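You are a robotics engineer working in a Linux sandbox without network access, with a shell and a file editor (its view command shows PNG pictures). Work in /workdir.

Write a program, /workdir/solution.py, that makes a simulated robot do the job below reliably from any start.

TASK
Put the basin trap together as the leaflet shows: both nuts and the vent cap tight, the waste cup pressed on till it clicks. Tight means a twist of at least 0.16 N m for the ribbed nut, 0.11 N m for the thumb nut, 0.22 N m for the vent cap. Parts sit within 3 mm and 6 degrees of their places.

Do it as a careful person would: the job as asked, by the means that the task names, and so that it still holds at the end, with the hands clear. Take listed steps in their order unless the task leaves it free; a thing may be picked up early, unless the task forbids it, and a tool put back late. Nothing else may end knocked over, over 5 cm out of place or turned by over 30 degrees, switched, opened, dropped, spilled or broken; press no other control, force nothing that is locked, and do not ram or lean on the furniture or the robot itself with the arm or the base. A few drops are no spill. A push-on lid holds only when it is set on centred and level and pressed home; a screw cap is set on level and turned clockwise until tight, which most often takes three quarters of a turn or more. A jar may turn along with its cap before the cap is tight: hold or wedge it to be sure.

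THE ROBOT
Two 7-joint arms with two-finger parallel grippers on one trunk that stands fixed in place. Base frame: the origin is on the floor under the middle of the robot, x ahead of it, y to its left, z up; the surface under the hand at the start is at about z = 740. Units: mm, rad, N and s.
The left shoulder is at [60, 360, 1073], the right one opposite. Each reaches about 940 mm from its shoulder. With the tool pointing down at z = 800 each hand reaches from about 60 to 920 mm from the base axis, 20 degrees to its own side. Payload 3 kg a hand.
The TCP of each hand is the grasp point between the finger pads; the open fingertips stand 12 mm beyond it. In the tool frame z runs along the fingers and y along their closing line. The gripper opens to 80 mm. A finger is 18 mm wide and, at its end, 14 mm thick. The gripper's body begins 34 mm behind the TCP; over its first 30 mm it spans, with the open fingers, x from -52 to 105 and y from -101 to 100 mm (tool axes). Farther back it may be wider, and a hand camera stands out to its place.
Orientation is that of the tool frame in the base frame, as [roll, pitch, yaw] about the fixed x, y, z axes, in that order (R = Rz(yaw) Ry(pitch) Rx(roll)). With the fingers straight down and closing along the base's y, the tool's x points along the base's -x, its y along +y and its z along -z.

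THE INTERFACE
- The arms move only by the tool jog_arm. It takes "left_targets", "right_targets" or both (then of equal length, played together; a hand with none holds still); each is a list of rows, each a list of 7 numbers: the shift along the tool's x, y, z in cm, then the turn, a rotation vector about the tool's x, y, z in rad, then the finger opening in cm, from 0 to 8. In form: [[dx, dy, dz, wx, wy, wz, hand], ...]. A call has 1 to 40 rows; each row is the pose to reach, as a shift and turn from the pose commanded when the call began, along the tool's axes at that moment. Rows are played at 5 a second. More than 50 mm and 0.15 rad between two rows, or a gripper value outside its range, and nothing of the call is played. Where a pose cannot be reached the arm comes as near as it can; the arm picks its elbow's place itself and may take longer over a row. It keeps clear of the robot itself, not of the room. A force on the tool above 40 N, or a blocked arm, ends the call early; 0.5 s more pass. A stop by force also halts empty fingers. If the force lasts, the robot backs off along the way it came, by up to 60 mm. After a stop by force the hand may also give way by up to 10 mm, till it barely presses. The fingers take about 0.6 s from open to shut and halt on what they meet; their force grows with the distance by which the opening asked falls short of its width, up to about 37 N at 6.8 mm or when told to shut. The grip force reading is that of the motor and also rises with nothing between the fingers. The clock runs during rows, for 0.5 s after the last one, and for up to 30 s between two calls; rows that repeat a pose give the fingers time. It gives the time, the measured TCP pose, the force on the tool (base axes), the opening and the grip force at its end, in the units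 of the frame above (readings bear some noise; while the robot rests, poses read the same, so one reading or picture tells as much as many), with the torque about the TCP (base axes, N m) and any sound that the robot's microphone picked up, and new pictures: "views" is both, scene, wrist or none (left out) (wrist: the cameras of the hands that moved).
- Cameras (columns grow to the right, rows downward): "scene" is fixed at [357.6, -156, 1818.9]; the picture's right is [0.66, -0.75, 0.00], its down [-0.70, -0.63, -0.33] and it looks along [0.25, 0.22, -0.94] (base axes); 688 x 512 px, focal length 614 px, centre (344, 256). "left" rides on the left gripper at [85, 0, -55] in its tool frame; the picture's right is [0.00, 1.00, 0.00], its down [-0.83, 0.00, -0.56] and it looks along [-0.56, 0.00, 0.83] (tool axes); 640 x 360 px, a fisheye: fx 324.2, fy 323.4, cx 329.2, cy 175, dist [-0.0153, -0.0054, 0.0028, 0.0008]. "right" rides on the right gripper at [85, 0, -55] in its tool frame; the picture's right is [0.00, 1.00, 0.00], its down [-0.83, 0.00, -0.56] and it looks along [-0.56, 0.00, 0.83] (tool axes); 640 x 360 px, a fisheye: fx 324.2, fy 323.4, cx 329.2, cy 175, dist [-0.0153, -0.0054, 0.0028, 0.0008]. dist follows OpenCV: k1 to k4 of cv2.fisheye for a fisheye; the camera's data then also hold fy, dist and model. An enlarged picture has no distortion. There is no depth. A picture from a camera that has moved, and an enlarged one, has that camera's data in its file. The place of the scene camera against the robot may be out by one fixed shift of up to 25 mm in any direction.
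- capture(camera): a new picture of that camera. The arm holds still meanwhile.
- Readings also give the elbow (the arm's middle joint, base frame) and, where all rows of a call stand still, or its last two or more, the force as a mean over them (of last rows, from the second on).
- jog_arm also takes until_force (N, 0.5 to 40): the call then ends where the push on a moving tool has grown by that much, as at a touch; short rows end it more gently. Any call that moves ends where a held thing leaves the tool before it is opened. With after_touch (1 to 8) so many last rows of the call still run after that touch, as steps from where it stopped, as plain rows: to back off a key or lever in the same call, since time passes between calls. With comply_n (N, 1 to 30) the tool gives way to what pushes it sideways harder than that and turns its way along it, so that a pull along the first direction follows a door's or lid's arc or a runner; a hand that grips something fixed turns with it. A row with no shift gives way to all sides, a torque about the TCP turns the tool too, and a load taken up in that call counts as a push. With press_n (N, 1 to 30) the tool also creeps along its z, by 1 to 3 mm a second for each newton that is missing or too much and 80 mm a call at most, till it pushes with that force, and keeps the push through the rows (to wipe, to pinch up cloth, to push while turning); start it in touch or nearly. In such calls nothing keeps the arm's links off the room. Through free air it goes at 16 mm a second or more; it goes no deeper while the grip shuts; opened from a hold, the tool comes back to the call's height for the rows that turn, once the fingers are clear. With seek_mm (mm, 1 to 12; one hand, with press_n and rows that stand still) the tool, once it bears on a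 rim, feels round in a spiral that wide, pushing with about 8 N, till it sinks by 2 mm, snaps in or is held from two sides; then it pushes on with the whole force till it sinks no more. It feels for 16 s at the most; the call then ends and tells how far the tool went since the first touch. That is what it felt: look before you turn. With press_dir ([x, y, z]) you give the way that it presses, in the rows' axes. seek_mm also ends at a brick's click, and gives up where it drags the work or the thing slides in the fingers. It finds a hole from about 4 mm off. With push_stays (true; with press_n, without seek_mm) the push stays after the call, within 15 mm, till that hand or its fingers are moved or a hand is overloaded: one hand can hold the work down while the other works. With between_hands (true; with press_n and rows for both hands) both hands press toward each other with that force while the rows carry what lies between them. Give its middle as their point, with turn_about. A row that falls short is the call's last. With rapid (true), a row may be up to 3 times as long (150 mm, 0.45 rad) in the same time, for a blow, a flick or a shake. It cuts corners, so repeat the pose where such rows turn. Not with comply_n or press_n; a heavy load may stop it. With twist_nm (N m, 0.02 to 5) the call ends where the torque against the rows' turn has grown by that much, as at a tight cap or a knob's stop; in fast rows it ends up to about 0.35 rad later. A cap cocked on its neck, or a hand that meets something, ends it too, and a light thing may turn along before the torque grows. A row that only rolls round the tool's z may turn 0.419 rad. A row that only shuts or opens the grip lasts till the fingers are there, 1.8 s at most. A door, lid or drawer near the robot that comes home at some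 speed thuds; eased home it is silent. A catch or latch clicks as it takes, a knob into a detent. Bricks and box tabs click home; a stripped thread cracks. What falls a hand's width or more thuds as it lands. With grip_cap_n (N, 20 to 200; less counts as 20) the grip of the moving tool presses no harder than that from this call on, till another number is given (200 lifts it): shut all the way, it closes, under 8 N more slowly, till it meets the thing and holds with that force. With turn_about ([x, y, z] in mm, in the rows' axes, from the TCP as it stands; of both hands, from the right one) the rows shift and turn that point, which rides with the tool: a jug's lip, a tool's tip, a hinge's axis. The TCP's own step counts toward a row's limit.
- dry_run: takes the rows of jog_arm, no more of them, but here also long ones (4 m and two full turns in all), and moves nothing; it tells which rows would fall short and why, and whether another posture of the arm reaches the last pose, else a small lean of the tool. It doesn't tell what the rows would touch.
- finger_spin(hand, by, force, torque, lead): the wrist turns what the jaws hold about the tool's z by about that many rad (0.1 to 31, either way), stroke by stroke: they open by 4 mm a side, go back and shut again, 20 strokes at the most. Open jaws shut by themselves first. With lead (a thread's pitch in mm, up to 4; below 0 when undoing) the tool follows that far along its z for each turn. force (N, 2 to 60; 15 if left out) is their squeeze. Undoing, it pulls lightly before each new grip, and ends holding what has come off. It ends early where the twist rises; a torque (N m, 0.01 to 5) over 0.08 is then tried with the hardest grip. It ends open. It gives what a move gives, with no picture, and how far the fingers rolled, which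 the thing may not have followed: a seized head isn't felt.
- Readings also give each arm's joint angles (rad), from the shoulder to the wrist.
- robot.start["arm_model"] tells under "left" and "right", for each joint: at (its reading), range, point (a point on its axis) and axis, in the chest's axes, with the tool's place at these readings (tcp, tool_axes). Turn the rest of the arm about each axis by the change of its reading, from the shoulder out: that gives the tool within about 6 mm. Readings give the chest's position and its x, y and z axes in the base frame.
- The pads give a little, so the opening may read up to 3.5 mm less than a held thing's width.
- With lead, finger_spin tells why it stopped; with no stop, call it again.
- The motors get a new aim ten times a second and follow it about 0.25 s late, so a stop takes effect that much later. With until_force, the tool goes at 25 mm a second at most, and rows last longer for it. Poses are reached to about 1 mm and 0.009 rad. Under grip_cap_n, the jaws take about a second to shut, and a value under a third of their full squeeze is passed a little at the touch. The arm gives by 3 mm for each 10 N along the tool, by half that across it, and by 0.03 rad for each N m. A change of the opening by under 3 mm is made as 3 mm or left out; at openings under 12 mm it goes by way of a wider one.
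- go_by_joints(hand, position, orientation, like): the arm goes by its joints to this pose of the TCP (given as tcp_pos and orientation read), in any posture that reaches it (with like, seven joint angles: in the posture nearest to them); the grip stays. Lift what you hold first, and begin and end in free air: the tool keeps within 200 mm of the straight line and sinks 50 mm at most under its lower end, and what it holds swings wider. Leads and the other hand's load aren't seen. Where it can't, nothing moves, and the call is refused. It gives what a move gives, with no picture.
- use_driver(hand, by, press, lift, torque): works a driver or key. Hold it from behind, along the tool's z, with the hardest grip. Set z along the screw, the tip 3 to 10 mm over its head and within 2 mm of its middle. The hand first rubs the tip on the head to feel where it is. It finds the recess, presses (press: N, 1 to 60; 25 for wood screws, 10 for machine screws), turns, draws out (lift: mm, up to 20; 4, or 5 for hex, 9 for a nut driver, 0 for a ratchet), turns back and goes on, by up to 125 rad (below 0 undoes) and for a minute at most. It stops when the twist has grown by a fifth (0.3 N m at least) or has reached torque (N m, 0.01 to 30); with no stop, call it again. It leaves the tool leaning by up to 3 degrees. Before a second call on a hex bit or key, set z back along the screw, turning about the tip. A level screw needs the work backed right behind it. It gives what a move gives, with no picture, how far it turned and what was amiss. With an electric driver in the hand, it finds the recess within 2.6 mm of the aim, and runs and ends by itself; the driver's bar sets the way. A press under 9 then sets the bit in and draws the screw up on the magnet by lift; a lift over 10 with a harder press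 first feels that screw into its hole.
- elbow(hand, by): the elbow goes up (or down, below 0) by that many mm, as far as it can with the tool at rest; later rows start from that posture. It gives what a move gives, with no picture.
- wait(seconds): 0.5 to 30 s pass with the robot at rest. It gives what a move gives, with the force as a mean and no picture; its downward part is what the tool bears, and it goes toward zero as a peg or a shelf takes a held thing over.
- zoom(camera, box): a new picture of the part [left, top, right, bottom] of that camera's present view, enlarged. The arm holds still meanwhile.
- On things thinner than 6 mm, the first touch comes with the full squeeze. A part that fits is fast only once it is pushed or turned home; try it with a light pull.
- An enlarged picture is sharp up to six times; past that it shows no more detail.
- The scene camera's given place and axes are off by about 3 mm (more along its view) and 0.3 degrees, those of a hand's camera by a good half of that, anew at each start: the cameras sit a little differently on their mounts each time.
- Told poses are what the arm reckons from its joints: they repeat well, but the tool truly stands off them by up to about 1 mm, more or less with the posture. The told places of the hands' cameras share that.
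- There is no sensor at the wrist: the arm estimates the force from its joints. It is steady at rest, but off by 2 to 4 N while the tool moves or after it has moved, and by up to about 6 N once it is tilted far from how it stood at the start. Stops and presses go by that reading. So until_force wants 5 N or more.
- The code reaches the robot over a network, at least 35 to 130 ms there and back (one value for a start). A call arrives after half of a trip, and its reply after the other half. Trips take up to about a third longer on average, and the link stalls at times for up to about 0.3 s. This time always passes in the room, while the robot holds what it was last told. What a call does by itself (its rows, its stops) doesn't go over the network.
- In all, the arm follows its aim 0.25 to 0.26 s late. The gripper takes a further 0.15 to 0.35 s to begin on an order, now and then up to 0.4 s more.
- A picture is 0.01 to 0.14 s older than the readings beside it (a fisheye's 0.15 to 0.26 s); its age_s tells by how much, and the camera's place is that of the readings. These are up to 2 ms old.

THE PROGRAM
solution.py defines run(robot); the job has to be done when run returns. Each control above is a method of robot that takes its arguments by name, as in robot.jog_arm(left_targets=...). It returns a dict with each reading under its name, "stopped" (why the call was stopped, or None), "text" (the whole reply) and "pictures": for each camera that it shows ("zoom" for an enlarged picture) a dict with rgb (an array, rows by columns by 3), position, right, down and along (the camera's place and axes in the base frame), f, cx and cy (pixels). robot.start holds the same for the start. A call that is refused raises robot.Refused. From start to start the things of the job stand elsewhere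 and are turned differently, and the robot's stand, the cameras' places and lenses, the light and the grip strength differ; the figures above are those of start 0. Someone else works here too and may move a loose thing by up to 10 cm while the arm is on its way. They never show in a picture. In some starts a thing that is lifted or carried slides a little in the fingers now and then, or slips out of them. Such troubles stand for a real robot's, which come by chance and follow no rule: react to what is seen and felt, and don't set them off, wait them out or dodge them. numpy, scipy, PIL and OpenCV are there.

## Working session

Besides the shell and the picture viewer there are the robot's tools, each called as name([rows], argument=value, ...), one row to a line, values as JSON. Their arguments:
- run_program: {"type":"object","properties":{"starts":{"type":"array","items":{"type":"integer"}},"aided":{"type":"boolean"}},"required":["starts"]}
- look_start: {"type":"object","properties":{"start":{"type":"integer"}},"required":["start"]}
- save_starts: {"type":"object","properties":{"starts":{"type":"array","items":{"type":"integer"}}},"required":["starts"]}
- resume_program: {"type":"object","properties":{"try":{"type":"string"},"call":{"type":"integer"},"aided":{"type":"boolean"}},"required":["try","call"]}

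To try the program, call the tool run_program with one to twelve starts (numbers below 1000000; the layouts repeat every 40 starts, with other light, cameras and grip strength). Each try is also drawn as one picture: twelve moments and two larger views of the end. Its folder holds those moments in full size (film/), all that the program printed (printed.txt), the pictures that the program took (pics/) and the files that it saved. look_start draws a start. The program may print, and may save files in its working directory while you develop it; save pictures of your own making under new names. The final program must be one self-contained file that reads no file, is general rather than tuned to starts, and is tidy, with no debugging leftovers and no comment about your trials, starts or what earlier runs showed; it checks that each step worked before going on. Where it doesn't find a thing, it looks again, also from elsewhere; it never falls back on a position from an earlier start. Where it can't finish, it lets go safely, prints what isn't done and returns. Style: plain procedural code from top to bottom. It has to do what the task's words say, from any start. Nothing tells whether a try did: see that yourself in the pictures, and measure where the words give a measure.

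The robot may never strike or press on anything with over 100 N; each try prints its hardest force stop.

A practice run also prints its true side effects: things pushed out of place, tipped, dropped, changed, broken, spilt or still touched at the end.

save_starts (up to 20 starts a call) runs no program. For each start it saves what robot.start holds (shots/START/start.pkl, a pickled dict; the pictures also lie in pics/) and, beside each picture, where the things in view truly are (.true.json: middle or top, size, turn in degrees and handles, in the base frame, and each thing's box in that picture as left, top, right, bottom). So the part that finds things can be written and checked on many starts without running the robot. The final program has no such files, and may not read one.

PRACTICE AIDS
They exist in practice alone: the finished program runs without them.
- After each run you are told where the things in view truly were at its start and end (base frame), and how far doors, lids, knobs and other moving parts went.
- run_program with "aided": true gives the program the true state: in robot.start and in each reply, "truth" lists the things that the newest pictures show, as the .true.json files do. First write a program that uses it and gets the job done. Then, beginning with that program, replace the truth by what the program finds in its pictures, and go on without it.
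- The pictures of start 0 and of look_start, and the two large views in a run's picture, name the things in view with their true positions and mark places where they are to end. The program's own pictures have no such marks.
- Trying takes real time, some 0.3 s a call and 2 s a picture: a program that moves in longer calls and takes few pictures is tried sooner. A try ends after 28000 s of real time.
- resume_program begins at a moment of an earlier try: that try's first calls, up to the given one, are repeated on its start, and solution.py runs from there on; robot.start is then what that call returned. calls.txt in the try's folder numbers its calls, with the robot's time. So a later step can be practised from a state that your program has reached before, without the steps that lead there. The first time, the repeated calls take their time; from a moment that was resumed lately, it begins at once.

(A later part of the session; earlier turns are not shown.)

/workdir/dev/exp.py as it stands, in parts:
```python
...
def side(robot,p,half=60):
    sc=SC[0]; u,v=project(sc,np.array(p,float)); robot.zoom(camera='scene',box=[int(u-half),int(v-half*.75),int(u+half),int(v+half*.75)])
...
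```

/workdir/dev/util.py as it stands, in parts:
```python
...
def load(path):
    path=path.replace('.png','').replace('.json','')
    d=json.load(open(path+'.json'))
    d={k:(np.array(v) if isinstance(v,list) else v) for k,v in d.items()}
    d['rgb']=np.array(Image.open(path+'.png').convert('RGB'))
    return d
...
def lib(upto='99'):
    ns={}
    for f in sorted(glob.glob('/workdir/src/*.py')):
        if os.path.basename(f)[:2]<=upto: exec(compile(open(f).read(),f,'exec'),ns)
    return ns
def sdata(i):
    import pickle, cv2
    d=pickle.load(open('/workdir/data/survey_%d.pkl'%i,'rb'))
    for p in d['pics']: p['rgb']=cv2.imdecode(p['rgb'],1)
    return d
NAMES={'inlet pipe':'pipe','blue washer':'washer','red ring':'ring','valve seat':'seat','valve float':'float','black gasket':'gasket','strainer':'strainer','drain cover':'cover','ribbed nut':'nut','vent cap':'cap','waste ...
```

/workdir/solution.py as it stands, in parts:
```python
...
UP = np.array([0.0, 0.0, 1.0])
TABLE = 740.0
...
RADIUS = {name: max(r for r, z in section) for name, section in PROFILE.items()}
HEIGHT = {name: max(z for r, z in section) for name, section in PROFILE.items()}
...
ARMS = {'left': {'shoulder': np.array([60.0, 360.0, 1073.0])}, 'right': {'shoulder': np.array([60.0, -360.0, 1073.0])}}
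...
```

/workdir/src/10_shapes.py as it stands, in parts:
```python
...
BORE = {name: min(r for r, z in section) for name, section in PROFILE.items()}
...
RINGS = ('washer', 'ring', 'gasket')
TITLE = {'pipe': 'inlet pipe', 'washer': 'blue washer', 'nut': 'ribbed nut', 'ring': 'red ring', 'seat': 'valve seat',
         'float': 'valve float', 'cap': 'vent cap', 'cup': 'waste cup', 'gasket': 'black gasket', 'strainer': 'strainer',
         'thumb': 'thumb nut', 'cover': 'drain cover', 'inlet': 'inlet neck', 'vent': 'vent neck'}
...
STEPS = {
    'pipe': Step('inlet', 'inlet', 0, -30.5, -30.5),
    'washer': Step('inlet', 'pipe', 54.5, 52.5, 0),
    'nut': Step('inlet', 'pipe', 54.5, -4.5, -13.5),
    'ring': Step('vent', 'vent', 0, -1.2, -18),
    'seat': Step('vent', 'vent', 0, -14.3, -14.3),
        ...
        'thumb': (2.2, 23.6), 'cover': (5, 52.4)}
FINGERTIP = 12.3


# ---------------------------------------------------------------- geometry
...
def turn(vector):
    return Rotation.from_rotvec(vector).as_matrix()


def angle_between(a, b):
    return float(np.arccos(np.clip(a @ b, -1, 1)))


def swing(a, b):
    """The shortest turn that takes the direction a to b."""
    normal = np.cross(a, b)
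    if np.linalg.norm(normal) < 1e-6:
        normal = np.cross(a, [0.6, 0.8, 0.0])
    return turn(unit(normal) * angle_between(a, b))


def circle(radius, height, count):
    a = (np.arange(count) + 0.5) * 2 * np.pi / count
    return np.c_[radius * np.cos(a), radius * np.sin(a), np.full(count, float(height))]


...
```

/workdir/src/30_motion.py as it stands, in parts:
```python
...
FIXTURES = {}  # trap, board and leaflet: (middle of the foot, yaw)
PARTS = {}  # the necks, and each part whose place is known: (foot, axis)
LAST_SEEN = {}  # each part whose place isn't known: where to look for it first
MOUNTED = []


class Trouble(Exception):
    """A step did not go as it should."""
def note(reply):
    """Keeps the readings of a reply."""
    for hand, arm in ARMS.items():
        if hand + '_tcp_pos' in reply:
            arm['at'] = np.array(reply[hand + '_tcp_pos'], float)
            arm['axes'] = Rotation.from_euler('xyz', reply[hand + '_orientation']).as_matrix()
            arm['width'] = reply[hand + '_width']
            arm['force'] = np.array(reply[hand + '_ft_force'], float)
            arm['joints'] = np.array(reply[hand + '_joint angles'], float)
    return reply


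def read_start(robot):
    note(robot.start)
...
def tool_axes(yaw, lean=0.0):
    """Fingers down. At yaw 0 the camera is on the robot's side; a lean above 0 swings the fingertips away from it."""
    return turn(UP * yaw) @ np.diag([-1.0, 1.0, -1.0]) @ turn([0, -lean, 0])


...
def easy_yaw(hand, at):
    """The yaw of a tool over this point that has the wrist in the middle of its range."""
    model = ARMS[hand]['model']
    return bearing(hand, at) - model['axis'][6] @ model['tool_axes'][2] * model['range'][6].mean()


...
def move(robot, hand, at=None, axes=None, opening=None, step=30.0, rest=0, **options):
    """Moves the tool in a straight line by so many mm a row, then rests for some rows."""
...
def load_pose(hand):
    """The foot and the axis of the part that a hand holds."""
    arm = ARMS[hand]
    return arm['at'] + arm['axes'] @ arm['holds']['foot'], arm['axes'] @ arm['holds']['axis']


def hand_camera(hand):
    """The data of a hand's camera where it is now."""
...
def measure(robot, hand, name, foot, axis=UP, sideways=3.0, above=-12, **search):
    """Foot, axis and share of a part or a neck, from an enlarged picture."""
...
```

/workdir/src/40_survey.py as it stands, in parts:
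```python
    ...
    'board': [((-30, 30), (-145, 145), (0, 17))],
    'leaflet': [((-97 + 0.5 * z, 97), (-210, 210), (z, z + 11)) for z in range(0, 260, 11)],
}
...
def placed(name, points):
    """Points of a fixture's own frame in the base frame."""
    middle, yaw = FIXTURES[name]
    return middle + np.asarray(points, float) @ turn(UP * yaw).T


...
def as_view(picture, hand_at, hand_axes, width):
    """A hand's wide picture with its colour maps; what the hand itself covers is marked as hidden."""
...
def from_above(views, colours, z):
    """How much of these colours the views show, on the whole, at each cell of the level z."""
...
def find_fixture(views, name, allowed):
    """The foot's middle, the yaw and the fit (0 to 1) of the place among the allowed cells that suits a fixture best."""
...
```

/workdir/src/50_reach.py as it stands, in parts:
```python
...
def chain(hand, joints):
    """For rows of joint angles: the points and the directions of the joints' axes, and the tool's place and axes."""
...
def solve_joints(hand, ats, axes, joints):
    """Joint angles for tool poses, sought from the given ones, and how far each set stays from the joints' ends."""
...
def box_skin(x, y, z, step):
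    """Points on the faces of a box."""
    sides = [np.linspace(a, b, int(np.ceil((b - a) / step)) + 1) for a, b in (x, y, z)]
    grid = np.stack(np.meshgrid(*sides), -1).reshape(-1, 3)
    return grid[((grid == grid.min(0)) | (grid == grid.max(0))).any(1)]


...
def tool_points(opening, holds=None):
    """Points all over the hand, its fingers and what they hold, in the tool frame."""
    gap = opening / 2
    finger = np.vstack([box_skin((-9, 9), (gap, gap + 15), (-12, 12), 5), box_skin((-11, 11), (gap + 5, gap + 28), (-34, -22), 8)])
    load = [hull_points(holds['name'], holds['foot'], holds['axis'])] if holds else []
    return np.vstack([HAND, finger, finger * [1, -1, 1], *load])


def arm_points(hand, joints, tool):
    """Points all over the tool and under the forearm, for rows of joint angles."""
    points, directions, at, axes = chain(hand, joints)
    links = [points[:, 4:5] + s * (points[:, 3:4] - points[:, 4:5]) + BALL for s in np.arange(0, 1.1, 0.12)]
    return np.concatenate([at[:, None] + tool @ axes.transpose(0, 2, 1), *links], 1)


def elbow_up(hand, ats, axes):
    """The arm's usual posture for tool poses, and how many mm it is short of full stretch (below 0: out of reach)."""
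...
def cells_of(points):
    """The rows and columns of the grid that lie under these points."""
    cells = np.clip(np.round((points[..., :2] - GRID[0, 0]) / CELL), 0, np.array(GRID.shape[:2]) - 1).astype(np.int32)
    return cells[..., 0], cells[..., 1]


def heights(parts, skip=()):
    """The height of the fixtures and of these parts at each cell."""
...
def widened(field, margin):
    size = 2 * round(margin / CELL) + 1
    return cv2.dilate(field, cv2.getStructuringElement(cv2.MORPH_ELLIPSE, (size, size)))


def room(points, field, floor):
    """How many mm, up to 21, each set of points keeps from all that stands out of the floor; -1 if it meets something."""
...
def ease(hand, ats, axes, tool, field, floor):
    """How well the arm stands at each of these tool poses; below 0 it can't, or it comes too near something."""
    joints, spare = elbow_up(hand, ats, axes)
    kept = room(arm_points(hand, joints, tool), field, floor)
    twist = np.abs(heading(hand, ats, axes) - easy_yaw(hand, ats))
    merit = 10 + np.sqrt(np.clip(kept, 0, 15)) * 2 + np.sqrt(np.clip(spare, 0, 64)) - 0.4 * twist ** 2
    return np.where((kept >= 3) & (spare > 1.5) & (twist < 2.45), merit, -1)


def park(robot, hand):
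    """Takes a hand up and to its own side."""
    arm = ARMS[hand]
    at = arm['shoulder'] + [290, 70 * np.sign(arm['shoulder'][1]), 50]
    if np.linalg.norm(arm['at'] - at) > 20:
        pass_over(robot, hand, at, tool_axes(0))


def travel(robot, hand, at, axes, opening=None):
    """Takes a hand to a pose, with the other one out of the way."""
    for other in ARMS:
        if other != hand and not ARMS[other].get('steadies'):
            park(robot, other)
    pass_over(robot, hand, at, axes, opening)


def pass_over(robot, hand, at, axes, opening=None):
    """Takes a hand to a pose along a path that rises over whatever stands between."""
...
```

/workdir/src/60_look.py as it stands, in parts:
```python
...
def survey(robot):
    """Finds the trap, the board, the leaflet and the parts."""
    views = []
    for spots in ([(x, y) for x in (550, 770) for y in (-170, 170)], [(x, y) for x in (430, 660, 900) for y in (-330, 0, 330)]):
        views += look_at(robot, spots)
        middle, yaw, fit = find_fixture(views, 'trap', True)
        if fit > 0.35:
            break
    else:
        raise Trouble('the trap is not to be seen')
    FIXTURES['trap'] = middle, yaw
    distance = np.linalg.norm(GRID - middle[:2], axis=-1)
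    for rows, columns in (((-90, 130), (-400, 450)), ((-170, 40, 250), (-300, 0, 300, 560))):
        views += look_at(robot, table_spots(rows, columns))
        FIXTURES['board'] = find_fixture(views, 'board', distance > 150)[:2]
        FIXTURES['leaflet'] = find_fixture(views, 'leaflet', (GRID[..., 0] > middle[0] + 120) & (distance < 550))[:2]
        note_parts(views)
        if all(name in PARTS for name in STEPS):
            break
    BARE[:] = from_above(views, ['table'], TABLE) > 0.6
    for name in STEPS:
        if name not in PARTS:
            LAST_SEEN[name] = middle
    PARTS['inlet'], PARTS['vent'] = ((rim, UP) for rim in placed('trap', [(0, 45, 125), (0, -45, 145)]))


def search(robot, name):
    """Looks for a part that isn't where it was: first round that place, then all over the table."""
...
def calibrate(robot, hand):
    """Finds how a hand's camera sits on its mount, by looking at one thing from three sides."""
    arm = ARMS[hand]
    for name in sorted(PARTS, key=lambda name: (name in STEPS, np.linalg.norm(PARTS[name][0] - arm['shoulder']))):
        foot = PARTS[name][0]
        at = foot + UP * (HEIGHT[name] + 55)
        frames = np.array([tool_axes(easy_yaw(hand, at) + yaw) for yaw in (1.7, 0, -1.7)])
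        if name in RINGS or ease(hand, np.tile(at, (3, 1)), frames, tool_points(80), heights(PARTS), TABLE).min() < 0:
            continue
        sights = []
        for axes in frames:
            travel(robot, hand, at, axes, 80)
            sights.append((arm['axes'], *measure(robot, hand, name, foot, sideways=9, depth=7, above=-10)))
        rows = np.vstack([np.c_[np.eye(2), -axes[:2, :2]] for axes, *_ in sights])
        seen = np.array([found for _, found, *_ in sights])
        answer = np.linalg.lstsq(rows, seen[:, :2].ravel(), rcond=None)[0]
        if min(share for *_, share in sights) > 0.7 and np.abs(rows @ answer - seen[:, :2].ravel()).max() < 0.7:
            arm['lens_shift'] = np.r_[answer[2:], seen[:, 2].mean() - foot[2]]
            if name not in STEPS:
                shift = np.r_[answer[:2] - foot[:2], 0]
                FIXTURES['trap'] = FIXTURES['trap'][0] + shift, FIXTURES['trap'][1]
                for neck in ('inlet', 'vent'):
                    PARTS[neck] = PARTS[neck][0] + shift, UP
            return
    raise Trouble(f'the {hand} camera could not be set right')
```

```bash
cd /workdir; python3 - <<'E'
s=open('/workdir/src/60_look.py').read()
a=s.index("            if name not in STEPS:\n                shift"); b=s.index("            return\n    raise Trouble(f'the {hand} camera")
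s=s[:a]+s[b:]
s=s.replace("""    distance = np.linalg.norm(GRID - middle[:2], axis=-1)
""","""    distance = np.linalg.norm(GRID - middle[:2], axis=-1)
""").replace("""        FIXTURES['board'] = find""","""        FIXTURES['trap'] = find_fixture(views, 'trap', distance < 40)[:2]
        FIXTURES['board'] = find""")
s+='''def easiest(options):
    """Of (hand, place, axes, ease) choices the easiest one; None if there is none that can be done."""
    best = max(options, key=lambda option: option[3], default=None)
    return best[:3] if best and best[3] >= 0 else None


def poses_over(hand, at, tool, field, floor):
    """The choices of holding the tool straight down at a place, all round."""
    frames = np.array([tool_axes(easy_yaw(hand, at) + yaw) for yaw in np.linspace(-2.2, 2.2, 23)])
    return [(hand, at, axes, merit) for axes, merit in zip(frames, ease(hand, np.tile(at, (23, 1)), frames, tool, field, floor))]


def look_over(robot, name, foot, hands):
    """Brings the easier of these hands over a place, so that it sees a part there. Gives that hand."""
    at, field = foot + UP * (HEIGHT[name] + 45), heights(PARTS)
    at[2] = max(at[2], widened(field, 30)[cells_of(at)] - 15)
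    choice = easiest([pose for hand in hands for pose in poses_over(hand, at, tool_points(80), field, TABLE)])
    if not choice:
        raise Trouble(f'no hand gets over the {TITLE[name]}')
    travel(robot, *choice, 80)
    return choice[0]


def measure_necks(robot):
    """Measures the two necks, and the trap's place by them."""
    for neck in ('inlet', 'vent'):
        hand = look_over(robot, neck, PARTS[neck][0], ARMS)
        rim, axis, share = measure(robot, hand, neck, PARTS[neck][0], sideways=9, depth=2)
        if share < 0.7:
            raise Trouble(f'the {TITLE[neck]} is not where it seemed to be')
        PARTS[neck] = np.r_[rim[:2], PARTS[neck][0][2]], UP
    middle, across = (PARTS['inlet'][0] + PARTS['vent'][0]) / 2, PARTS['inlet'][0] - PARTS['vent'][0]
    FIXTURES['trap'] = np.r_[middle[:2], TABLE], np.arctan2(-across[0], across[1])


'''
open('/workdir/src/60_look.py','w').write(s)
E
cat > src/70_take.py <<'E'
# ---------------------------------------------------------------- taking and putting down

def wall_span(name):
    """From where to where, as radii, a pair of flat pads holds a ring's wall."""
    return np.sqrt(BORE[name] ** 2 - 64), RADIUS[name]


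def open_for(name):
    """How far the jaws stand open to go round a part or a ring's wall."""
    return np.ptp(wall_span(name)) + 9 if name in RINGS else GRIP[name][1] + 15


def grip_place(name, foot, axes):
    """Where the tool holds a standing part when it has these axes."""
    pointing = axes[:, 2]
    lowest = FINGERTIP * -pointing[2] + 9 * np.hypot(*pointing[:2])
    at = foot + UP * (GRIP[name][0] + lowest) - 4 * pointing * [1, 1, 0]
    return at + axes[:, 1] * np.mean(wall_span(name)) if name in RINGS else at


def grips(hand, name, foot, parts, leans):
    """The choices of gripping a part that stands among these other parts."""
    yaws = easy_yaw(hand, foot) + np.linspace(-2.4, 2.4, 33)
    frames = np.array([tool_axes(yaw, lean) for lean in leans for yaw in yaws])
    ats = np.array([grip_place(name, foot, axes) for axes in frames])
    merits = ease(hand, ats, frames, tool_points(open_for(name) + 4), heights(parts, [name]), foot[2])
    return [(hand, at, axes, merit - 5 * (1 + axes[2, 2]) ** 0.5) for at, axes, merit in zip(ats, frames, merits)]


def over_neck(hand, name, parts):
    """The choices of holding a part where it is set on."""
    step = STEPS[name]
    rim = PARTS[step.neck][0]
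    own = [other for other in STEPS if STEPS[other].neck == step.neck] + [step.neck]
    at = rim + UP * (step.set_on + GRIP[name][0] + FINGERTIP)
    tool = tool_points(80 if name in RINGS else open_for(name))
    return poses_over(hand, at, tool, heights(parts, own), rim[2])


def straight_grip(name, foot, parts):
    """The easiest grip from straight above by a hand that also gets to the part's neck."""
    options = []
    for hand in ARMS:
        there = max(option[3] for option in over_neck(hand, name, parts))
        options += [(*grip[:3], min(grip[3], there) + 0.3 * max(grip[3], there))
                    for grip in grips(hand, name, foot, parts, [0]) if min(grip[3], there) >= 0]
    return easiest(options)


def forget(name):
    """Notes that a part isn't where it was, and gives the trouble to raise."""
    LAST_SEEN[name] = PARTS.pop(name)[0]
    return Trouble(f'the {TITLE[name]} is not where it was')


def take(robot, name, hand, at, axes):
    """Looks at a part closely, grips it with the tool's axes as given and lifts it."""
    arm, (foot, axis) = ARMS[hand], PARTS[name]
    over = max(HEIGHT[name] - GRIP[name][0] + 20, 25)
    travel(robot, hand, at + UP * over, axes, 80)
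    found, axis, share = measure(robot, hand, name, foot, axis, sideways=9, depth=1.5)
    if share < 0.7:
        raise forget(name)
    foot = np.r_[found[:2], foot[2]]
    PARTS[name] = foot, axis
    at = grip_place(name, foot, axes)
    move(robot, hand, at + UP * (over - 12), axes, open_for(name), rest=3)
    if name in RINGS:
        move(robot, hand, at - UP * 5, axes, step=4, until_force=5)
        touched = arm['at'][2] + GRIP[name][0] - at[2]
        at = at + UP * touched
        clear = abs(touched) < 2.6 and not move(robot, hand, at, axes, rest=2)['stopped']
    else:
        clear = not move(robot, hand, at, axes, step=5, rest=2, until_force=8)['stopped']
    if clear:
        move(robot, hand, at, axes, 0, rest=4, grip_cap_n=20 if name in RINGS else 200)
    if not clear or abs(arm['width'] - GRIP[name][1]) > 2.6:
        move(robot, hand, opening=open_for(name), rest=3)
        move(robot, hand, at + UP * over, axes, step=8)
        raise forget(name)
    arm['holds'] = {'name': name, 'foot': (foot - arm['at']) @ arm['axes'], 'axis': axis @ arm['axes'], 'width': arm['width']}
    del PARTS[name]
    move(robot, hand, at + UP * 25, axes, step=8)


def check_load(robot, hand):
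    """Measures how a part sits in the fingers."""
    arm, holds = ARMS[hand], ARMS[hand]['holds']
    for reach, tilt in ((3, 0.12), (10, 0.5)):
        foot, axis, share = measure(robot, hand, holds['name'], *load_pose(hand), sideways=reach, depth=reach, tilt=tilt)
        if share > 0.65:
            holds.update(foot=(foot - arm['at']) @ arm['axes'], axis=axis @ arm['axes'])
            return
    raise Trouble(f"the {TITLE[holds['name']]} is not to be made out in the fingers")


def let_go(robot, hand, rise):
    """Opens the jaws a little and draws the hand up by so many mm."""
    arm = ARMS[hand]
    holds, arm['holds'] = arm['holds'], None
    at, axes, opening = arm['at'], arm['axes'], arm['width'] + 13
    if holds and holds['name'] in RINGS:
        at = at + axes[:, 1] * (2.5 if holds['name'] == 'gasket' else 0)
        opening = {'washer': 18, 'ring': 17, 'gasket': 16}[holds['name']]
    move(robot, hand, at, axes, opening, rest=5)
    move(robot, hand, at + UP * rise, axes, step=8)


def free_spots(name, near):
    """Places on the bare table with room for a part and the fingers round it, the nearest first."""
    free = (cv2.morphologyEx(BARE.astype(np.uint8), cv2.MORPH_CLOSE, np.ones((5, 5), np.uint8)) > 0) & (heights(PARTS, [name]) <= TABLE)
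    wide = cv2.distanceTransform(np.pad(free, 1).astype(np.uint8), cv2.DIST_L2, 3)[1:-1, 1:-1] * CELL > RADIUS[name] + 40
    spots = GRID[::10, ::10][wide[::10, ::10]]
    rim = PARTS[STEPS[name].neck][0]
    cost = np.linalg.norm(spots - near[:2], axis=1) + 2 * np.linalg.norm(spots - rim[:2] + [150, 0], axis=1)
    return [np.r_[spot, TABLE] for spot in spots[np.argsort(cost)]]


def put_down(robot, hand, spot, axes):
    """Stands the part that a hand holds on a spot of the table."""
    arm, name = ARMS[hand], ARMS[hand]['holds']['name']
    at = spot - axes @ arm['holds']['foot']
    travel(robot, hand, at + UP * 20, axes)
    move(robot, hand, at - UP * 6, axes, step=4, until_force=6)
    let_go(robot, hand, HEIGHT[name] - GRIP[name][0] + 25)
    PARTS[name] = spot, UP


def bring(robot, name, later):
    """Moves a part to a spot where it can be taken from straight above, also once the parts stand as in later.

    Tells whether a way to do so was found."""
    foot = PARTS[name][0]
    leans = [0] if name in RINGS else [0, 0.2, -0.2, 0.4, -0.4, 0.55, -0.6, -0.8]
    choices = [easiest(grips(hand, name, foot, PARTS, leans)) for hand in ARMS]
    for hand, at, axes in sorted(filter(None, choices), key=lambda choice: choice[2][2, 2]):
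        lean = -np.arcsin(np.clip(axes[2, 0], -1, 1))
        for spot in free_spots(name, foot)[:25]:
            down = easiest(grips(hand, name, spot, PARTS, [lean]))
            if down and straight_grip(name, spot, later):
                take(robot, name, hand, at, axes)
                put_down(robot, hand, spot, down[2])
                return True
    return False


def fetch(robot, name):
    """Takes a part so that it can be set on; one that stands badly is first moved to a better spot. Gives the hand."""
    if name not in PARTS:
        search(robot, name)
    if not straight_grip(name, PARTS[name][0], PARTS) and not bring(robot, name, PARTS):
        raise Trouble(f'no hand gets at the {TITLE[name]}')
    hand, at, axes = straight_grip(name, PARTS[name][0], PARTS)
    take(robot, name, hand, at, axes)
    return hand


def home_of(name, step=None):
    return PARTS[STEPS[name].neck][0] + UP * STEPS[name].home


def at_turn_of(name):
    """How the parts will stand when this one's turn has come."""
    before = list(STEPS)[:list(STEPS).index(name)]
    return {**PARTS, **{other: (home_of(other), UP) for other in before}}


E
cat > dev/t_grip.py <<'E'
import sys,time,pickle; sys.path.insert(0,'dev')
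from util import *; import cv2
L=lib('70'); globals().update(L)
np.set_printoptions(suppress=True,linewidth=220,precision=2)
class R: start=pickle.load(open('shots/11/start.pkl','rb'))
read_start(R)
FX=pickle.load(open('data/fixtures.pkl','rb'))
def fake_take(robot,name,hand,at,axes): print('[bring %s %s lean %.2f'%(name,hand,-np.arcsin(axes[2,0])),end=' ')
def fake_put(robot,hand,spot,axes): print('->',spot[:2],']',end=' '); PARTS[cur]=spot,UP
L['take']=fake_take; L['put_down']=fake_put
for i in [int(a) for a in sys.argv[1:]]:
    d=sdata(i); T={NAMES[k]:t for k,t in d['truth'].items()}; t0=time.time()
    views=[as_view(p,p['at'],p['axes'],80) for p in d['pics']]; FIXTURES.update(FX[i]); PARTS.clear()
    BARE[:] = from_above(views, ['table'], TABLE) > 0.6
    for n in STEPS: PARTS[n]=np.r_[T[n]['centre'][:2],T[n]['foot_top_z'][0]],UP
    PARTS['inlet'], PARTS['vent'] = ((rim, UP) for rim in placed('trap', [(0, 45, 125), (0, -45, 145)]))
    print(i,FIXTURES['trap'][0][:2],end=': ')
    for cur in STEPS:
        W=at_turn_of(cur); g=straight_grip(cur,PARTS[cur][0],W)
        if not g:
            if not bring(None,cur,W): print('[%s NO WAY now]'%cur,end=' ')
        else:
            h,at,ax=g; j,sp=elbow_up(h,at[None],ax[None]); rm=room(arm_points(h,j,tool_points(open_for(cur)+4)),heights(W,[cur]),PARTS[cur][0][2])
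            print('%s:%s%s'%(cur[:4],h[0],'' if rm[0]>=9 and sp[0]>15 else '(room %d spare %d)'%(rm[0],sp[0])),end=' ')
    print('%.0fs'%(time.time()-t0))
E
python3 dev/t_grip.py $(seq 0 19)
```

```text
0 [690.  71.]: pipe:l wash:l nut:l ring:l seat:r [bring float left lean 0.55 -> [510. -10.] ] cap:l cup:l gask:l stra:l [thumb NO WAY now] cove:r 2s
1 [591. -79.]: pipe:l wash:l nut:l ring:l seat:r(room 3 spare 107) floa:r cap:l cup:l gask:l stra:l thum:r cove:r 2s
2 [537. -28.]: pipe:l wash:r nut:l ring:l [seat NO WAY now] [bring float right lean 0.55 -> [ 390. -130.] ] cap:r cup:l gask:l stra:l thum:r cove:r 2s
3 [591. -79.]: pipe:l wash:l nut:l ring:l seat:r floa:r cap:r cup:l gask:l stra:l [thumb NO WAY now] cove:r 2s
4 [687. -31.]: pipe:l wash:l nut:r ring:l seat:r floa:r cap:r(room 3 spare 160) cup:l gask:l stra:l thum:r cove:r 2s
5 [591. 119.]: pipe:l wash:l nut:l ring:l seat:r [float NO WAY now] cap:l cup:l gask:l stra:l thum:r cove:l 2s
6 [639.  23.]: pipe:l wash:l nut:l ring:l seat:r floa:r [bring cap right lean 0.55 -> [510.  20.] ] cup:l gask:l stra:l thum:l cove:r 2s
7 [ 537. -229.]: pipe:l wash:l nut:l ring:r [bring seat right lean 0.55 -> [ 420. -280.] ] floa:r cap:r cup:l gask:l stra:l thum:l cove:r 2s
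8 [690. -28.]: pipe:l wash:l nut:l ring:l seat:r [bring float right lean -0.40 -> [540. -70.] ] cap:r cup:l(room 21 spare 1) gask:l stra:l thum:r cove:r 2s
9 [540. -28.]: pipe:r wash:l nut:l(room 6 spare 58) ring:l [bring seat right lean 0.55 -> [ 420. -160.] ] floa:l cap:r cup:l gask:l stra:l thum:r cove:l 2s
10 [489. -79.]: pipe:r wash:l nut:l ring:l seat:r [bring float right lean 0.40 -> [ 360. -190.] ] [bring cap right lean 0.55 -> [ 390. -280.] ] cup:l gask:l stra:l [bring thumb left lean 0.20 -> [ 300. -160.] ] cove:r 2s
11 [591.  71.]: pipe:l wash:l nut:l ring:l seat:r floa:r [bring cap left lean -0.40 -> [450. -10.] ] cup:l gask:l stra:l thum:r cove:l 2s
12 [639. -25.]: pipe:l wash:l nut:l ring:l seat:l floa:r cap:r cup:l gask:l stra:l thum:r(room 6 spare 83) cove:r 1s
13 [738. -28.]: pipe:l wash:l nut:l ring:l seat:r floa:r cap:r cup:l gask:l stra:l [thumb NO WAY now] cove:r 2s
14 [642. -28.]: pipe:l(room 15 spare 4) wash:l nut:l ring:l seat:r floa:r cap:r cup:r gask:l stra:l thum:r cove:r 2s
15 [687.  71.]: pipe:l wash:l nut:l ring:l [bring seat right lean 0.40 -> [540. -40.] ] floa:l(room 6 spare 153) cap:l cup:l gask:l stra:l thum:l cove:r 2s
16 [591.  71.]: pipe:l wash:l nut:l ring:l seat:l floa:l(room 3 spare 134) cap:r cup:r gask:l stra:l thum:l cove:r 2s
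17 [588. -28.]: pipe:l wash:l nut:l ring:l seat:r floa:l cap:r cup:l gask:l stra:l thum:r cove:r 1s
18 [786.  71.]: pipe:l wash:l nut:l ring:l [bring seat right lean -0.00 -> [ 660. -100.] ] [bring float right lean 0.40 -> [630.  50.] ] [bring cap right lean -0.00 -> [630. 140.] ] [bring cup left lean -0.80 -> [690. 320.] ] gask:l stra:l thum:l cove:l 2s
19 [639. 122.]: pipe:l wash:l nut:l ring:l seat:l floa:l cap:r cup:l gask:l stra:l thum:l cove:l 1s/workdir/src/70_take.py:27: RuntimeWarning: invalid value encountered in scalar power
  return [(hand, at, axes, merit - 5 * (1 + axes[2, 2]) ** 0.5) for at, axes, merit in zip(ats, frames, merits)]
```

```bash
cd /workdir; python3 - <<'E'
s=open('/workdir/src/70_take.py').read()
s=s.replace("""    return [(hand, at, axes, merit - 5 * (1 + axes[2, 2]) ** 0.5) for at""","""    return [(hand, at, axes, merit - 4 * abs(axes[2, 0])) for at""")
s=s.replace("np.linspace(-2.4, 2.4, 33)","np.linspace(-2.5, 2.5, 51)")
s=s.replace("[0, 0.2, -0.2, 0.4, -0.4, 0.55, -0.6, -0.8]","np.linspace(-0.8, 0.5, 14)")
open('/workdir/src/70_take.py','w').write(s)
s=open('/workdir/src/50_reach.py').read()
a=s.index("HAND = "); b=s.index("BALL = ")
s=s[:a]+'''HAND = np.vstack([*[box_skin((-x, x), (-101, 101), (z, z), 8) for x, z in zip(np.linspace(21, 30, 6), np.linspace(-33, -100, 6))],
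                  box_skin((-52, -26), (-17, 17), (-90, -48), 12), box_skin((26, 76), (-14, 14), (-95, -60), 14),
                  [88, 0, -57] + box_skin((-13, 13), (-13, 13), (-13, 13), 9) @ turn([0, 0.59, 0]),
                  box_skin((-33, 33), (44, 92), (-157, -106), 16), box_skin((-12, 12), (-101, -44), (-150, -106), 16),
                  *[circle(45 if z > -160 else 49, z, 24) for z in range(-106, -300, -24)]])
'''+s[b:]
s=s.replace("box_skin((-x, x), (-101, 101), (z, z), 8)","box_skin((-x, x), (-101, 101), (z, z), 11)")
s=s.replace("(twist < 2.45)","(twist < 2.55)")
open('/workdir/src/50_reach.py','w').write(s)
s=open('/workdir/src/40_survey.py').read()
s=s.replace("[((-97 + 0.5 * z, 97), (-210, 210), (z, z + 11)) for z in range(0, 260, 11)]","[((-96 + 0.5 * z, 97), (-210, 210), (z, z + 5)) for z in range(0, 265, 5)]")
open('/workdir/src/40_survey.py','w').write(s)
E
python3 dev/t_grip.py $(seq 0 19)
```

```text
0 [690.  71.]: pipe:l wash:l nut:l ring:l seat:r [bring float left lean 0.50 -> [510. -10.] ] cap:l cup:l gask:l stra:l [bring thumb left lean -0.00 -> [570. 170.] ] cove:r 3s
1 [591. -79.]: pipe:l wash:l nut:l ring:l seat:r floa:r cap:l cup:l gask:l stra:l thum:r cove:r 2s
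2 [537. -28.]: pipe:l wash:r nut:l ring:l [bring seat right lean -0.10 -> [ 360. -100.] ] [bring float right lean 0.50 -> [ 420. -130.] ] cap:r cup:l gask:l stra:l thum:r cove:r 3s
3 [591. -79.]: pipe:l wash:l nut:l ring:l seat:r floa:r cap:r cup:l gask:l stra:l [thumb NO WAY now] cove:r 2s
4 [687. -31.]: pipe:l wash:l nut:r ring:l seat:r floa:r cap:r(room 3 spare 160) cup:l gask:l stra:l thum:r cove:r 2s
5 [591. 119.]: pipe:l wash:l nut:l ring:l seat:r [bring float left lean -0.20 -> [450.  50.] ] cap:l cup:l gask:l stra:l thum:r cove:l 2s
6 [639.  23.]: pipe:l wash:l nut:l ring:l seat:r floa:r [bring cap left lean 0.50 -> [510.  20.] ] cup:l gask:l stra:l thum:l cove:r 2s
7 [ 537. -229.]: pipe:l wash:l nut:l ring:r [bring seat right lean 0.50 -> [ 420. -280.] ] floa:r cap:r cup:l gask:l stra:l thum:l cove:r 2s
8 [690. -28.]: pipe:l wash:l nut:l ring:l seat:r [bring float right lean -0.40 -> [540. -70.] ] cap:r cup:l(room 21 spare 1) gask:l stra:l thum:r cove:r 2s
9 [540. -28.]: pipe:l wash:l nut:l ring:l [bring seat right lean 0.50 -> [ 420. -160.] ] floa:l cap:r cup:l gask:l stra:l thum:r cove:l 2s
10 [489. -79.]: pipe:r wash:l nut:l ring:l seat:r [bring float right lean 0.40 -> [ 360. -190.] ] [bring cap left lean 0.10 -> [ 390. -280.] ] cup:l gask:l stra:l [bring thumb left lean 0.20 -> [ 300. -160.] ] cove:r 4s
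11 [591.  71.]: pipe:l wash:l nut:l ring:l seat:r floa:r [bring cap right lean 0.50 -> [450. -10.] ] cup:l gask:l stra:l thum:r cove:l 2s
12 [639. -25.]: pipe:l wash:l nut:l ring:l seat:l floa:r cap:r cup:l gask:l stra:l thum:r cove:r 2s
13 [738. -28.]: pipe:l wash:l nut:l ring:l seat:r floa:r cap:r cup:l gask:l stra:l [bring thumb right lean 0.50 -> [ 630. -190.] ] cove:r 2s
14 [642. -28.]: pipe:l(room 15 spare 4) wash:l nut:l ring:l seat:r floa:r cap:r cup:l gask:l stra:l thum:r cove:r 2s
15 [687.  71.]: pipe:l wash:l nut:l ring:l [bring seat right lean 0.20 -> [540. -40.] ] floa:l(room 6 spare 153) cap:l cup:l gask:l stra:l thum:l cove:r 2s
16 [591.  71.]: pipe:l wash:l nut:l ring:l seat:l floa:l(room 3 spare 134) cap:l cup:l gask:l stra:l thum:l cove:r 2s
17 [588. -28.]: pipe:l wash:l nut:l ring:l seat:r floa:l cap:r cup:l gask:l stra:l thum:r cove:r 2s
18 [786.  71.]: pipe:l wash:l nut:l ring:l [bring seat right lean -0.00 -> [ 660. -100.] ] [bring float right lean 0.40 -> [630.  50.] ] [bring cap right lean -0.00 -> [630. 140.] ] [bring cup left lean -0.70 -> [690. 320.] ] gask:l stra:l thum:l cove:l 4s
19 [639. 122.]: pipe:l wash:l nut:l ring:l seat:l floa:l cap:r cup:l gask:l stra:l thum:l cove:l 2s
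```

```bash
cd /workdir; cat > src/80_mount.py <<'E'
# ---------------------------------------------------------------- putting together

def set_on(robot, hand, name):
    """Lowers the part that a hand holds onto its neck, as far as it goes without force."""
    arm, step = ARMS[hand], STEPS[name]
    rim, guide = PARTS[step.neck][0], PARTS[step.guide][0]
    axes = easiest(over_neck(hand, name, PARTS))[2]
    aim = np.r_[guide[:2], rim[2] + step.clear]
    travel(robot, hand, aim + UP * 40 - axes @ arm['holds']['foot'], axes)
    for nudge in ((0, 0, 0), (0, 0, 0), (1.2, 0, 0), (-1.2, 0, 0), (0, 1.2, 0), (0, -1.2, 0)):
        check_load(robot, hand)
        if name not in RINGS and angle_between(load_pose(hand)[1], UP) > 0.04:
            axes = swing(load_pose(hand)[1], UP) @ arm['axes']
            move(robot, hand, aim + UP * 40 - axes @ arm['holds']['foot'], axes, rest=3)
        seen, _, share = measure(robot, hand, step.guide, guide, depth=0.3, above=HEIGHT[step.guide] - 25)
        if share > 0.65:
            aim[:2] = seen[:2]
        at = aim + axes @ (nudge - arm['holds']['foot'])
        move(robot, hand, at + UP * 3, axes, step=10, rest=2)
        move(robot, hand, at + UP * (step.set_on - step.clear - 2), axes, step=4, until_force=6)
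        if load_pose(hand)[0][2] < rim[2] + step.set_on + 1.8:
            return
        move(robot, hand, at + UP * 40, axes, step=10, rest=3)
    raise Trouble(f'the {TITLE[name]} does not go on')


def press_down(robot, hand, name, axes, opening, height, force):
    """Presses with both fingertips on a part, whose face is to end at this height."""
    at = np.r_[PARTS[STEPS[name].guide][0][:2], height + FINGERTIP]
    over = np.r_[at[:2], max(at[2] + 25, ARMS[hand]['at'][2])]
    move(robot, hand, over, axes, opening, rest=4)
    move(robot, hand, at - UP * (1 + 0.6 * force), axes, step=3, until_force=force)
    move(robot, hand, over, axes, step=10)


def in_place(robot, hand, name):
    """Tells whether a part sits where it belongs, and if so notes that."""
    home = home_of(name)
    look_over(robot, name, home, [hand])
    foot, axis, share = measure(robot, hand, name, home, depth=5, tilt=0.15, above=HEIGHT[name] - 35)
    good = share > 0.6 and np.linalg.norm(foot - home) < 2.6 and angle_between(axis, UP) < 0.08
    if good:
        top = foot + axis * HEIGHT[name]
        eye = hand_camera(hand)['position']
        top = eye + (top - eye) * (home[2] + HEIGHT[name] - eye[2]) / (top[2] - eye[2])
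        PARTS[name] = np.r_[top[:2], home[2]], UP
    return good


def spin_tight(robot, hand, name, **lead):
    """Turns a part clockwise until the twist has risen to well over what counts as tight."""
    for _ in range(5):
        reply = note(robot.finger_spin(hand=hand, by=20, force=25, torque=TWIST[name], **lead))
        ARMS[hand]['opening'] = ARMS[hand]['width']
        if 'twist' in (reply['stopped'] or ''):
            return
        if reply['stopped']:
            break
    raise Trouble(f'the {TITLE[name]} does not get tight')


def screw_nut(robot, hand):
    """The pipe keeps the palm from following the nut down, so the last turns are made with the fingertips."""
    arm = ARMS[hand]
    arm['holds'] = None
    note(robot.finger_spin(hand=hand, by=3, force=25, torque=TWIST['nut'], lead=3))
    axes = tool_axes(easy_yaw(hand, arm['at']))
    move(robot, hand, axes=axes, opening=open_for('nut'), rest=2)
    move(robot, hand, arm['at'] - UP * 10, axes, step=2, until_force=5)
    spin_tight(robot, hand, 'nut')


def side_holds(hand, other):
    """Ways for a hand to come level at the waste cup while the other one works over it: poses, joints and ease."""
    cup = PARTS['cup'][0] + UP * 17
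    frames = np.repeat([tool_axes(yaw, 1.5) for yaw in np.radians(np.arange(-120, 25, 6))], 60, 0)
    low, high = ARMS[hand]['model']['range'].T
    joints = np.random.default_rng(0).uniform(low + 0.3, high - 0.3, (len(frames), 7))
    over = cup[None] + UP * 55, tool_axes(easy_yaw(other, cup))[None]
    working = arm_points(other, elbow_up(other, *over)[0], np.zeros((0, 3)))[0, ::20] + UP * 30
    field, merit, path = heights(PARTS, [n for n in STEPS if STEPS[n].neck == 'inlet']), np.full(len(frames), 0.7), []
    for back, up in ((0, 0), (70, 0), (70, 90), (70, 180), (70, 260)):
        ats = cup - back * frames[..., 2] + UP * up
        joints, leeway = solve_joints(hand, ats, frames, joints)
        kept = room(arm_points(hand, joints, tool_points(60)), field, TABLE)
        merit = np.minimum(merit, np.minimum(leeway, 0.1 + kept / 20 - (kept < 3)))
        if not path:
            links = chain(hand, joints)[0]
            links = links[:, 3:4] + np.linspace(0, 1, 5)[:, None] * (links[:, 4:5] - links[:, 3:4])
            merit = np.minimum(merit, np.linalg.norm(links[:, :, None] - working, axis=3).min((1, 2)) / 150 - 0.8)
            merit = np.minimum(merit, np.where(links[:, 0, 1] * ARMS[hand]['shoulder'][1] > 0, np.abs(links[:, 0, 1]), 0) / 300 - 0.4)
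        path.append(ats)
        good = merit > 0.1
        frames, joints, merit, path = frames[good], joints[good], merit[good], [ats[good] for ats in path]
        if not good.any():
            return []
    near = np.linalg.norm(joints - ARMS[hand]['joints'], axis=1)
    return [([ats[k] for ats in path], frames[k], joints[k], merit[k]) for k in np.argsort(0.03 * near - merit)[:4]]


def go_by_joints(robot, hand, at, axes, joints):
    angles = Rotation.from_matrix(axes).as_euler('xyz')
    note(robot.go_by_joints(hand=hand, position=at.tolist(), orientation=angles.tolist(), like=joints.tolist()))


def hold_cup(robot, hand, path, axes, joints):
    """Takes the waste cup from the side, so that it can't turn."""
    arm = ARMS[hand]
    go_by_joints(robot, hand, path[-1], axes, joints)
    arm['steadies'] = path, axes
    stopped = move(robot, hand, path[1], axes, 62, step=20, rest=2)['stopped']
    stopped = stopped or move(robot, hand, path[0], axes, step=5, rest=2, until_force=8)['stopped']
    if stopped or np.linalg.norm(arm['at'] - path[0]) > 3:
        raise Trouble(f'the {hand} hand does not get at the waste cup')
    move(robot, hand, path[0], axes, 0, rest=5, grip_cap_n=200)
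    if abs(arm['width'] - 40) > 3:
        raise Trouble(f'the {hand} hand has no hold on the waste cup')


def leave_cup(robot, hand):
    arm = ARMS[hand]
    path, axes = arm.pop('steadies')
    move(robot, hand, opening=62, rest=5)
    move(robot, hand, np.r_[path[1][:2], arm['at'][2]], axes, step=10)
    move(robot, hand, path[-1], axes, step=20)
    at, axes = resting_pose(hand)
    at = at + UP * 60
    go_by_joints(robot, hand, at, axes, elbow_up(hand, at[None], axes[None])[0][0])


def screw_thumb_nut(robot):
    """The cup and its pipe turn freely, so one hand holds the cup while the other turns the nut."""
    for hand, holder in (('right', 'left'), ('left', 'right')):
        holds = easiest(over_neck(hand, 'thumb', PARTS)) and side_holds(holder, hand)
        if holds:
            break
    else:
        raise Trouble('the waste cup can not be held')
    for each in ARMS:
        park(robot, each)
    try:
        hold_cup(robot, holder, *holds[0][:3])
        foot = np.r_[PARTS['cup'][0][:2], PARTS['inlet'][0][2] + STEPS['thumb'].set_on]
        axes = tool_axes(easy_yaw(hand, foot))
        travel(robot, hand, foot + UP * 60, axes, 80)
        foot, _, share = measure(robot, hand, 'thumb', foot, sideways=4, depth=4)
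        if share < 0.6:
            raise Trouble('the thumb nut is not on its stud')
        at = grip_place('thumb', foot, axes)
        move(robot, hand, at + UP * 20, axes, open_for('thumb'), rest=3)
        move(robot, hand, at, axes, step=4, rest=2, until_force=8)
        spin_tight(robot, hand, 'thumb', lead=1)
    finally:
        move(robot, hand, opening=max(ARMS[hand]['width'], 40), rest=4)
        park(robot, hand)
        if 'steadies' in ARMS[holder]:
            leave_cup(robot, holder)
    return hand


def mount(robot, name):
    """Does one step of the leaflet and checks it."""
    hand = fetch(robot, name)
    arm, home = ARMS[hand], home_of(name)
    set_on(robot, hand, name)
    HEARD.clear()
    if name == 'nut':
        screw_nut(robot, hand)
    if name == 'cap':
        arm['holds'] = None
        spin_tight(robot, hand, name, lead=3)
    let_go(robot, hand, 35)
    PARTS[name] = home, UP
    if name == 'thumb':
        hand = screw_thumb_nut(robot)
    if name == 'cup':
        for _ in range(3):
            if not HEARD:
                press_down(robot, hand, name, arm['axes'], 43.5, home[2] + 39.2, 38)
        if not HEARD:
            raise Trouble('the waste cup does not click')
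    if not in_place(robot, hand, name):
        if name in RINGS:
            for yaw in (0, 1.57):
                press_down(robot, hand, name, tool_axes(easy_yaw(hand, home) + yaw), 2 * BORE[name] + 2, home[2] + HEIGHT[name], 6)
        if not in_place(robot, hand, name):
            raise forget(name)
    MOUNTED.append(name)


def clear_away(robot):
    """Stands whatever a hand still holds on the table."""
    for hand, arm in ARMS.items():
        if arm['holds']:
            name = arm['holds']['name']
            for spot in free_spots(name, arm['at'])[:40]:
                down = easiest(grips(hand, name, spot, PARTS, [0]))
                if down:
                    put_down(robot, hand, spot, down[2])
                    break


def run(robot):
    read_start(robot)
    try:
        survey(robot)
        for hand in ARMS:
            calibrate(robot, hand)
        measure_necks(robot)
        for name in STEPS:
            if name in PARTS and not straight_grip(name, PARTS[name][0], at_turn_of(name)):
                try:
                    bring(robot, name, at_turn_of(name))
                except Trouble as trouble:
                    print(f'Trying again later: {trouble}.')
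                    clear_away(robot)
        for name in STEPS:
            for attempt in range(5):
                try:
                    mount(robot, name)
                    break
                except Trouble as trouble:
                    print(f'Trying again: {trouble}.')
                    clear_away(robot)
            else:
                raise Trouble(f'the {TITLE[name]} could not be mounted')
    except (Trouble, robot.Refused) as trouble:
        print(f'Giving up: {trouble}. Not mounted:', ', '.join(TITLE[name] for name in STEPS if name not in MOUNTED))
    for hand in ARMS:
        park(robot, hand)
E
python3 - <<'E'
s=open('/workdir/src/10_shapes.py').read()
s=s.replace("FINGERTIP = 12.3\n","FINGERTIP = 12.3\nTWIST = {'nut': 0.3, 'cap': 0.36, 'thumb': 0.2}\n")
open('/workdir/src/10_shapes.py','w').write(s)
s=open('/workdir/src/30_motion.py').read()
s=s.replace("MOUNTED = []","MOUNTED = []\nHEARD = []")
s=s.replace("""    return reply


def read_start""","""    if 'snap' in str(reply.get('heard')) or 'click' in str(reply.get('heard')):
        HEARD.append(reply['heard'])
    return reply


def read_start""")
open('/workdir/src/30_motion.py','w').write(s)
s=open('/workdir/src/50_reach.py').read()
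a=s.index("def park("); b=s.index("def travel(")
s=s[:a]+'''def resting_pose(hand):
    shoulder = ARMS[hand]['shoulder']
    return shoulder + [290, 70 * np.sign(shoulder[1]), 50], tool_axes(0)


def park(robot, hand):
    """Takes a hand up and to its own side."""
    if np.linalg.norm(ARMS[hand]['at'] - resting_pose(hand)[0]) > 70:
        pass_over(robot, hand, *resting_pose(hand))


'''+s[b:]
s=s.replace("not ARMS[other].get('steadies')","'steadies' not in ARMS[other]")
open('/workdir/src/50_reach.py','w').write(s)
s=open('/workdir/src/70_take.py').read()
s=s.replace("def home_of(name, step=None):","def home_of(name):")
open('/workdir/src/70_take.py','w').write(s)
E
cat > dev/t_hold.py <<'E'
import sys,time,pickle; sys.path.insert(0,'dev')
from util import *; import cv2
L=lib('80'); globals().update(L)
np.set_printoptions(suppress=True,linewidth=220,precision=2)
class R: start=pickle.load(open('shots/11/start.pkl','rb'))
read_start(R)
for h in ARMS:
    at,ax=resting_pose(h); ARMS[h]['joints']=elbow_up(h,at[None],ax[None])[0][0]
print(ARMS['left']['joints'])
for T in ((490,-80),(540,-230),(590,120),(590,-80),(640,120),(690,70),(740,-30),(740,20),(690,120),(740,70),(740,120),(787,71)):
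    FIXTURES['trap']=np.r_[T,740.],0; FIXTURES['leaflet']=np.r_[T,740.]+[220,0,0],0; FIXTURES['board']=np.r_[T,740.]+[20,290,0],0
    PARTS['inlet'], PARTS['vent'] = ((rim, UP) for rim in placed('trap', [(0, 45, 125), (0, -45, 145)]))
    for n in list(STEPS)[:-1]: PARTS[n]=home_of(n),UP
    for hand,holder in (('right','left'),('left','right')):
        t=time.time(); ok=easiest(over_neck(hand,'thumb',PARTS)); H=side_holds(holder,hand) if ok else None
        print(T,'holder',holder,'spinner cannot' if not ok else [(round(np.degrees(np.arctan2(a[1,2],a[0,2]))),round(m,2)) for p,a,j,m in H],H[0][2] if H else '',chain(holder,H[0][2][None])[0][0,3] if H else '','%.1fs'%(time.time()-t))
E
python3 dev/t_hold.py
```

```text
[-0.24 -0.85 -0.    2.67 -0.    1.32 -0.24]
(490, -80) holder left [(-102, np.float64(0.7)), (-102, np.float64(0.7)), (-96, np.float64(0.69)), (-96, np.float64(0.69))] [-0.28 -0.06  0.53  2.22  1.56  1.51 -2.16] [ 121.69  334.12 1392.63] 0.9s
(490, -80) holder right []   0.6s
(540, -230) holder left [(-84, np.float64(0.69)), (-96, np.float64(0.62)), (-84, np.float64(0.62)), (-90, np.float64(0.6))] [-0.67  0.41  1.47  2.03  1.75  0.58 -2.33] [ 216.57  379.15 1358.96] 0.7s
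(540, -230) holder right []   0.7s
(590, 120) holder left [(-84, np.float64(0.7)), (-90, np.float64(0.7)), (-90, np.float64(0.7)), (-90, np.float64(0.7))] [-0.15 -0.04 -0.    2.2   1.48  1.58 -2.17] [ 129.04  371.16 1391.99] 0.9s
(590, 120) holder right [(-36, np.float64(0.12)), (-36, np.float64(0.1))] [-2.59 -1.23 -1.72  1.14 -2.69  2.29  1.62] [ 275.42 -133.18 1166.99] 0.6s
(590, -80) holder left [(-102, np.float64(0.7)), (-84, np.float64(0.7)), (-90, np.float64(0.7)), (-102, np.float64(0.7))] [-0.55  0.33  0.88  1.88  1.33  1.34 -2.07] [ 222.32  385.75 1355.21] 0.9s
(590, -80) holder right []   0.6s
(640, 120) holder left [(-84, np.float64(0.7)), (-84, np.float64(0.7)), (-78, np.float64(0.7)), (-90, np.float64(0.7))] [-0.25  0.1   0.11  2.03  1.48  1.56 -2.13] [ 172.21  379.31 1379.08] 0.9s
(640, 120) holder right []   0.7s
(690, 70) holder left [(-84, np.float64(0.7)), (-84, np.float64(0.7)), (-84, np.float64(0.7)), (-78, np.float64(0.7))] [-0.24  0.24  0.23  1.87  1.51  1.43 -2.09] [ 211.94  378.37 1361.48] 0.8s
(690, 70) holder right []   0.5s
(740, -30) holder left [(-84, np.float64(0.7)), (-84, np.float64(0.7)), (-90, np.float64(0.7)), (-78, np.float64(0.7))] [-0.17  0.42  0.39  1.64  1.5   1.21 -2.03] [ 261.23  363.24 1330.18] 0.8s
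(740, -30) holder right [(-48, np.float64(0.1))] [ 0.31  1.17  1.3   1.06 -2.56  2.14  1.65] [ 320.5  -191.85 1175.73] 0.6s
(740, 20) holder left spinner cannot   0.0s
(740, 20) holder right []   0.5s
(690, 120) holder left spinner cannot   0.0s
(690, 120) holder right []   0.5s
(740, 70) holder left spinner cannot   0.0s
(740, 70) holder right []   0.6s
(740, 120) holder left spinner cannot   0.0s
(740, 120) holder right []   0.5s
(787, 71) holder left spinner cannot   0.0s
(787, 71) holder right []   0.5s
```

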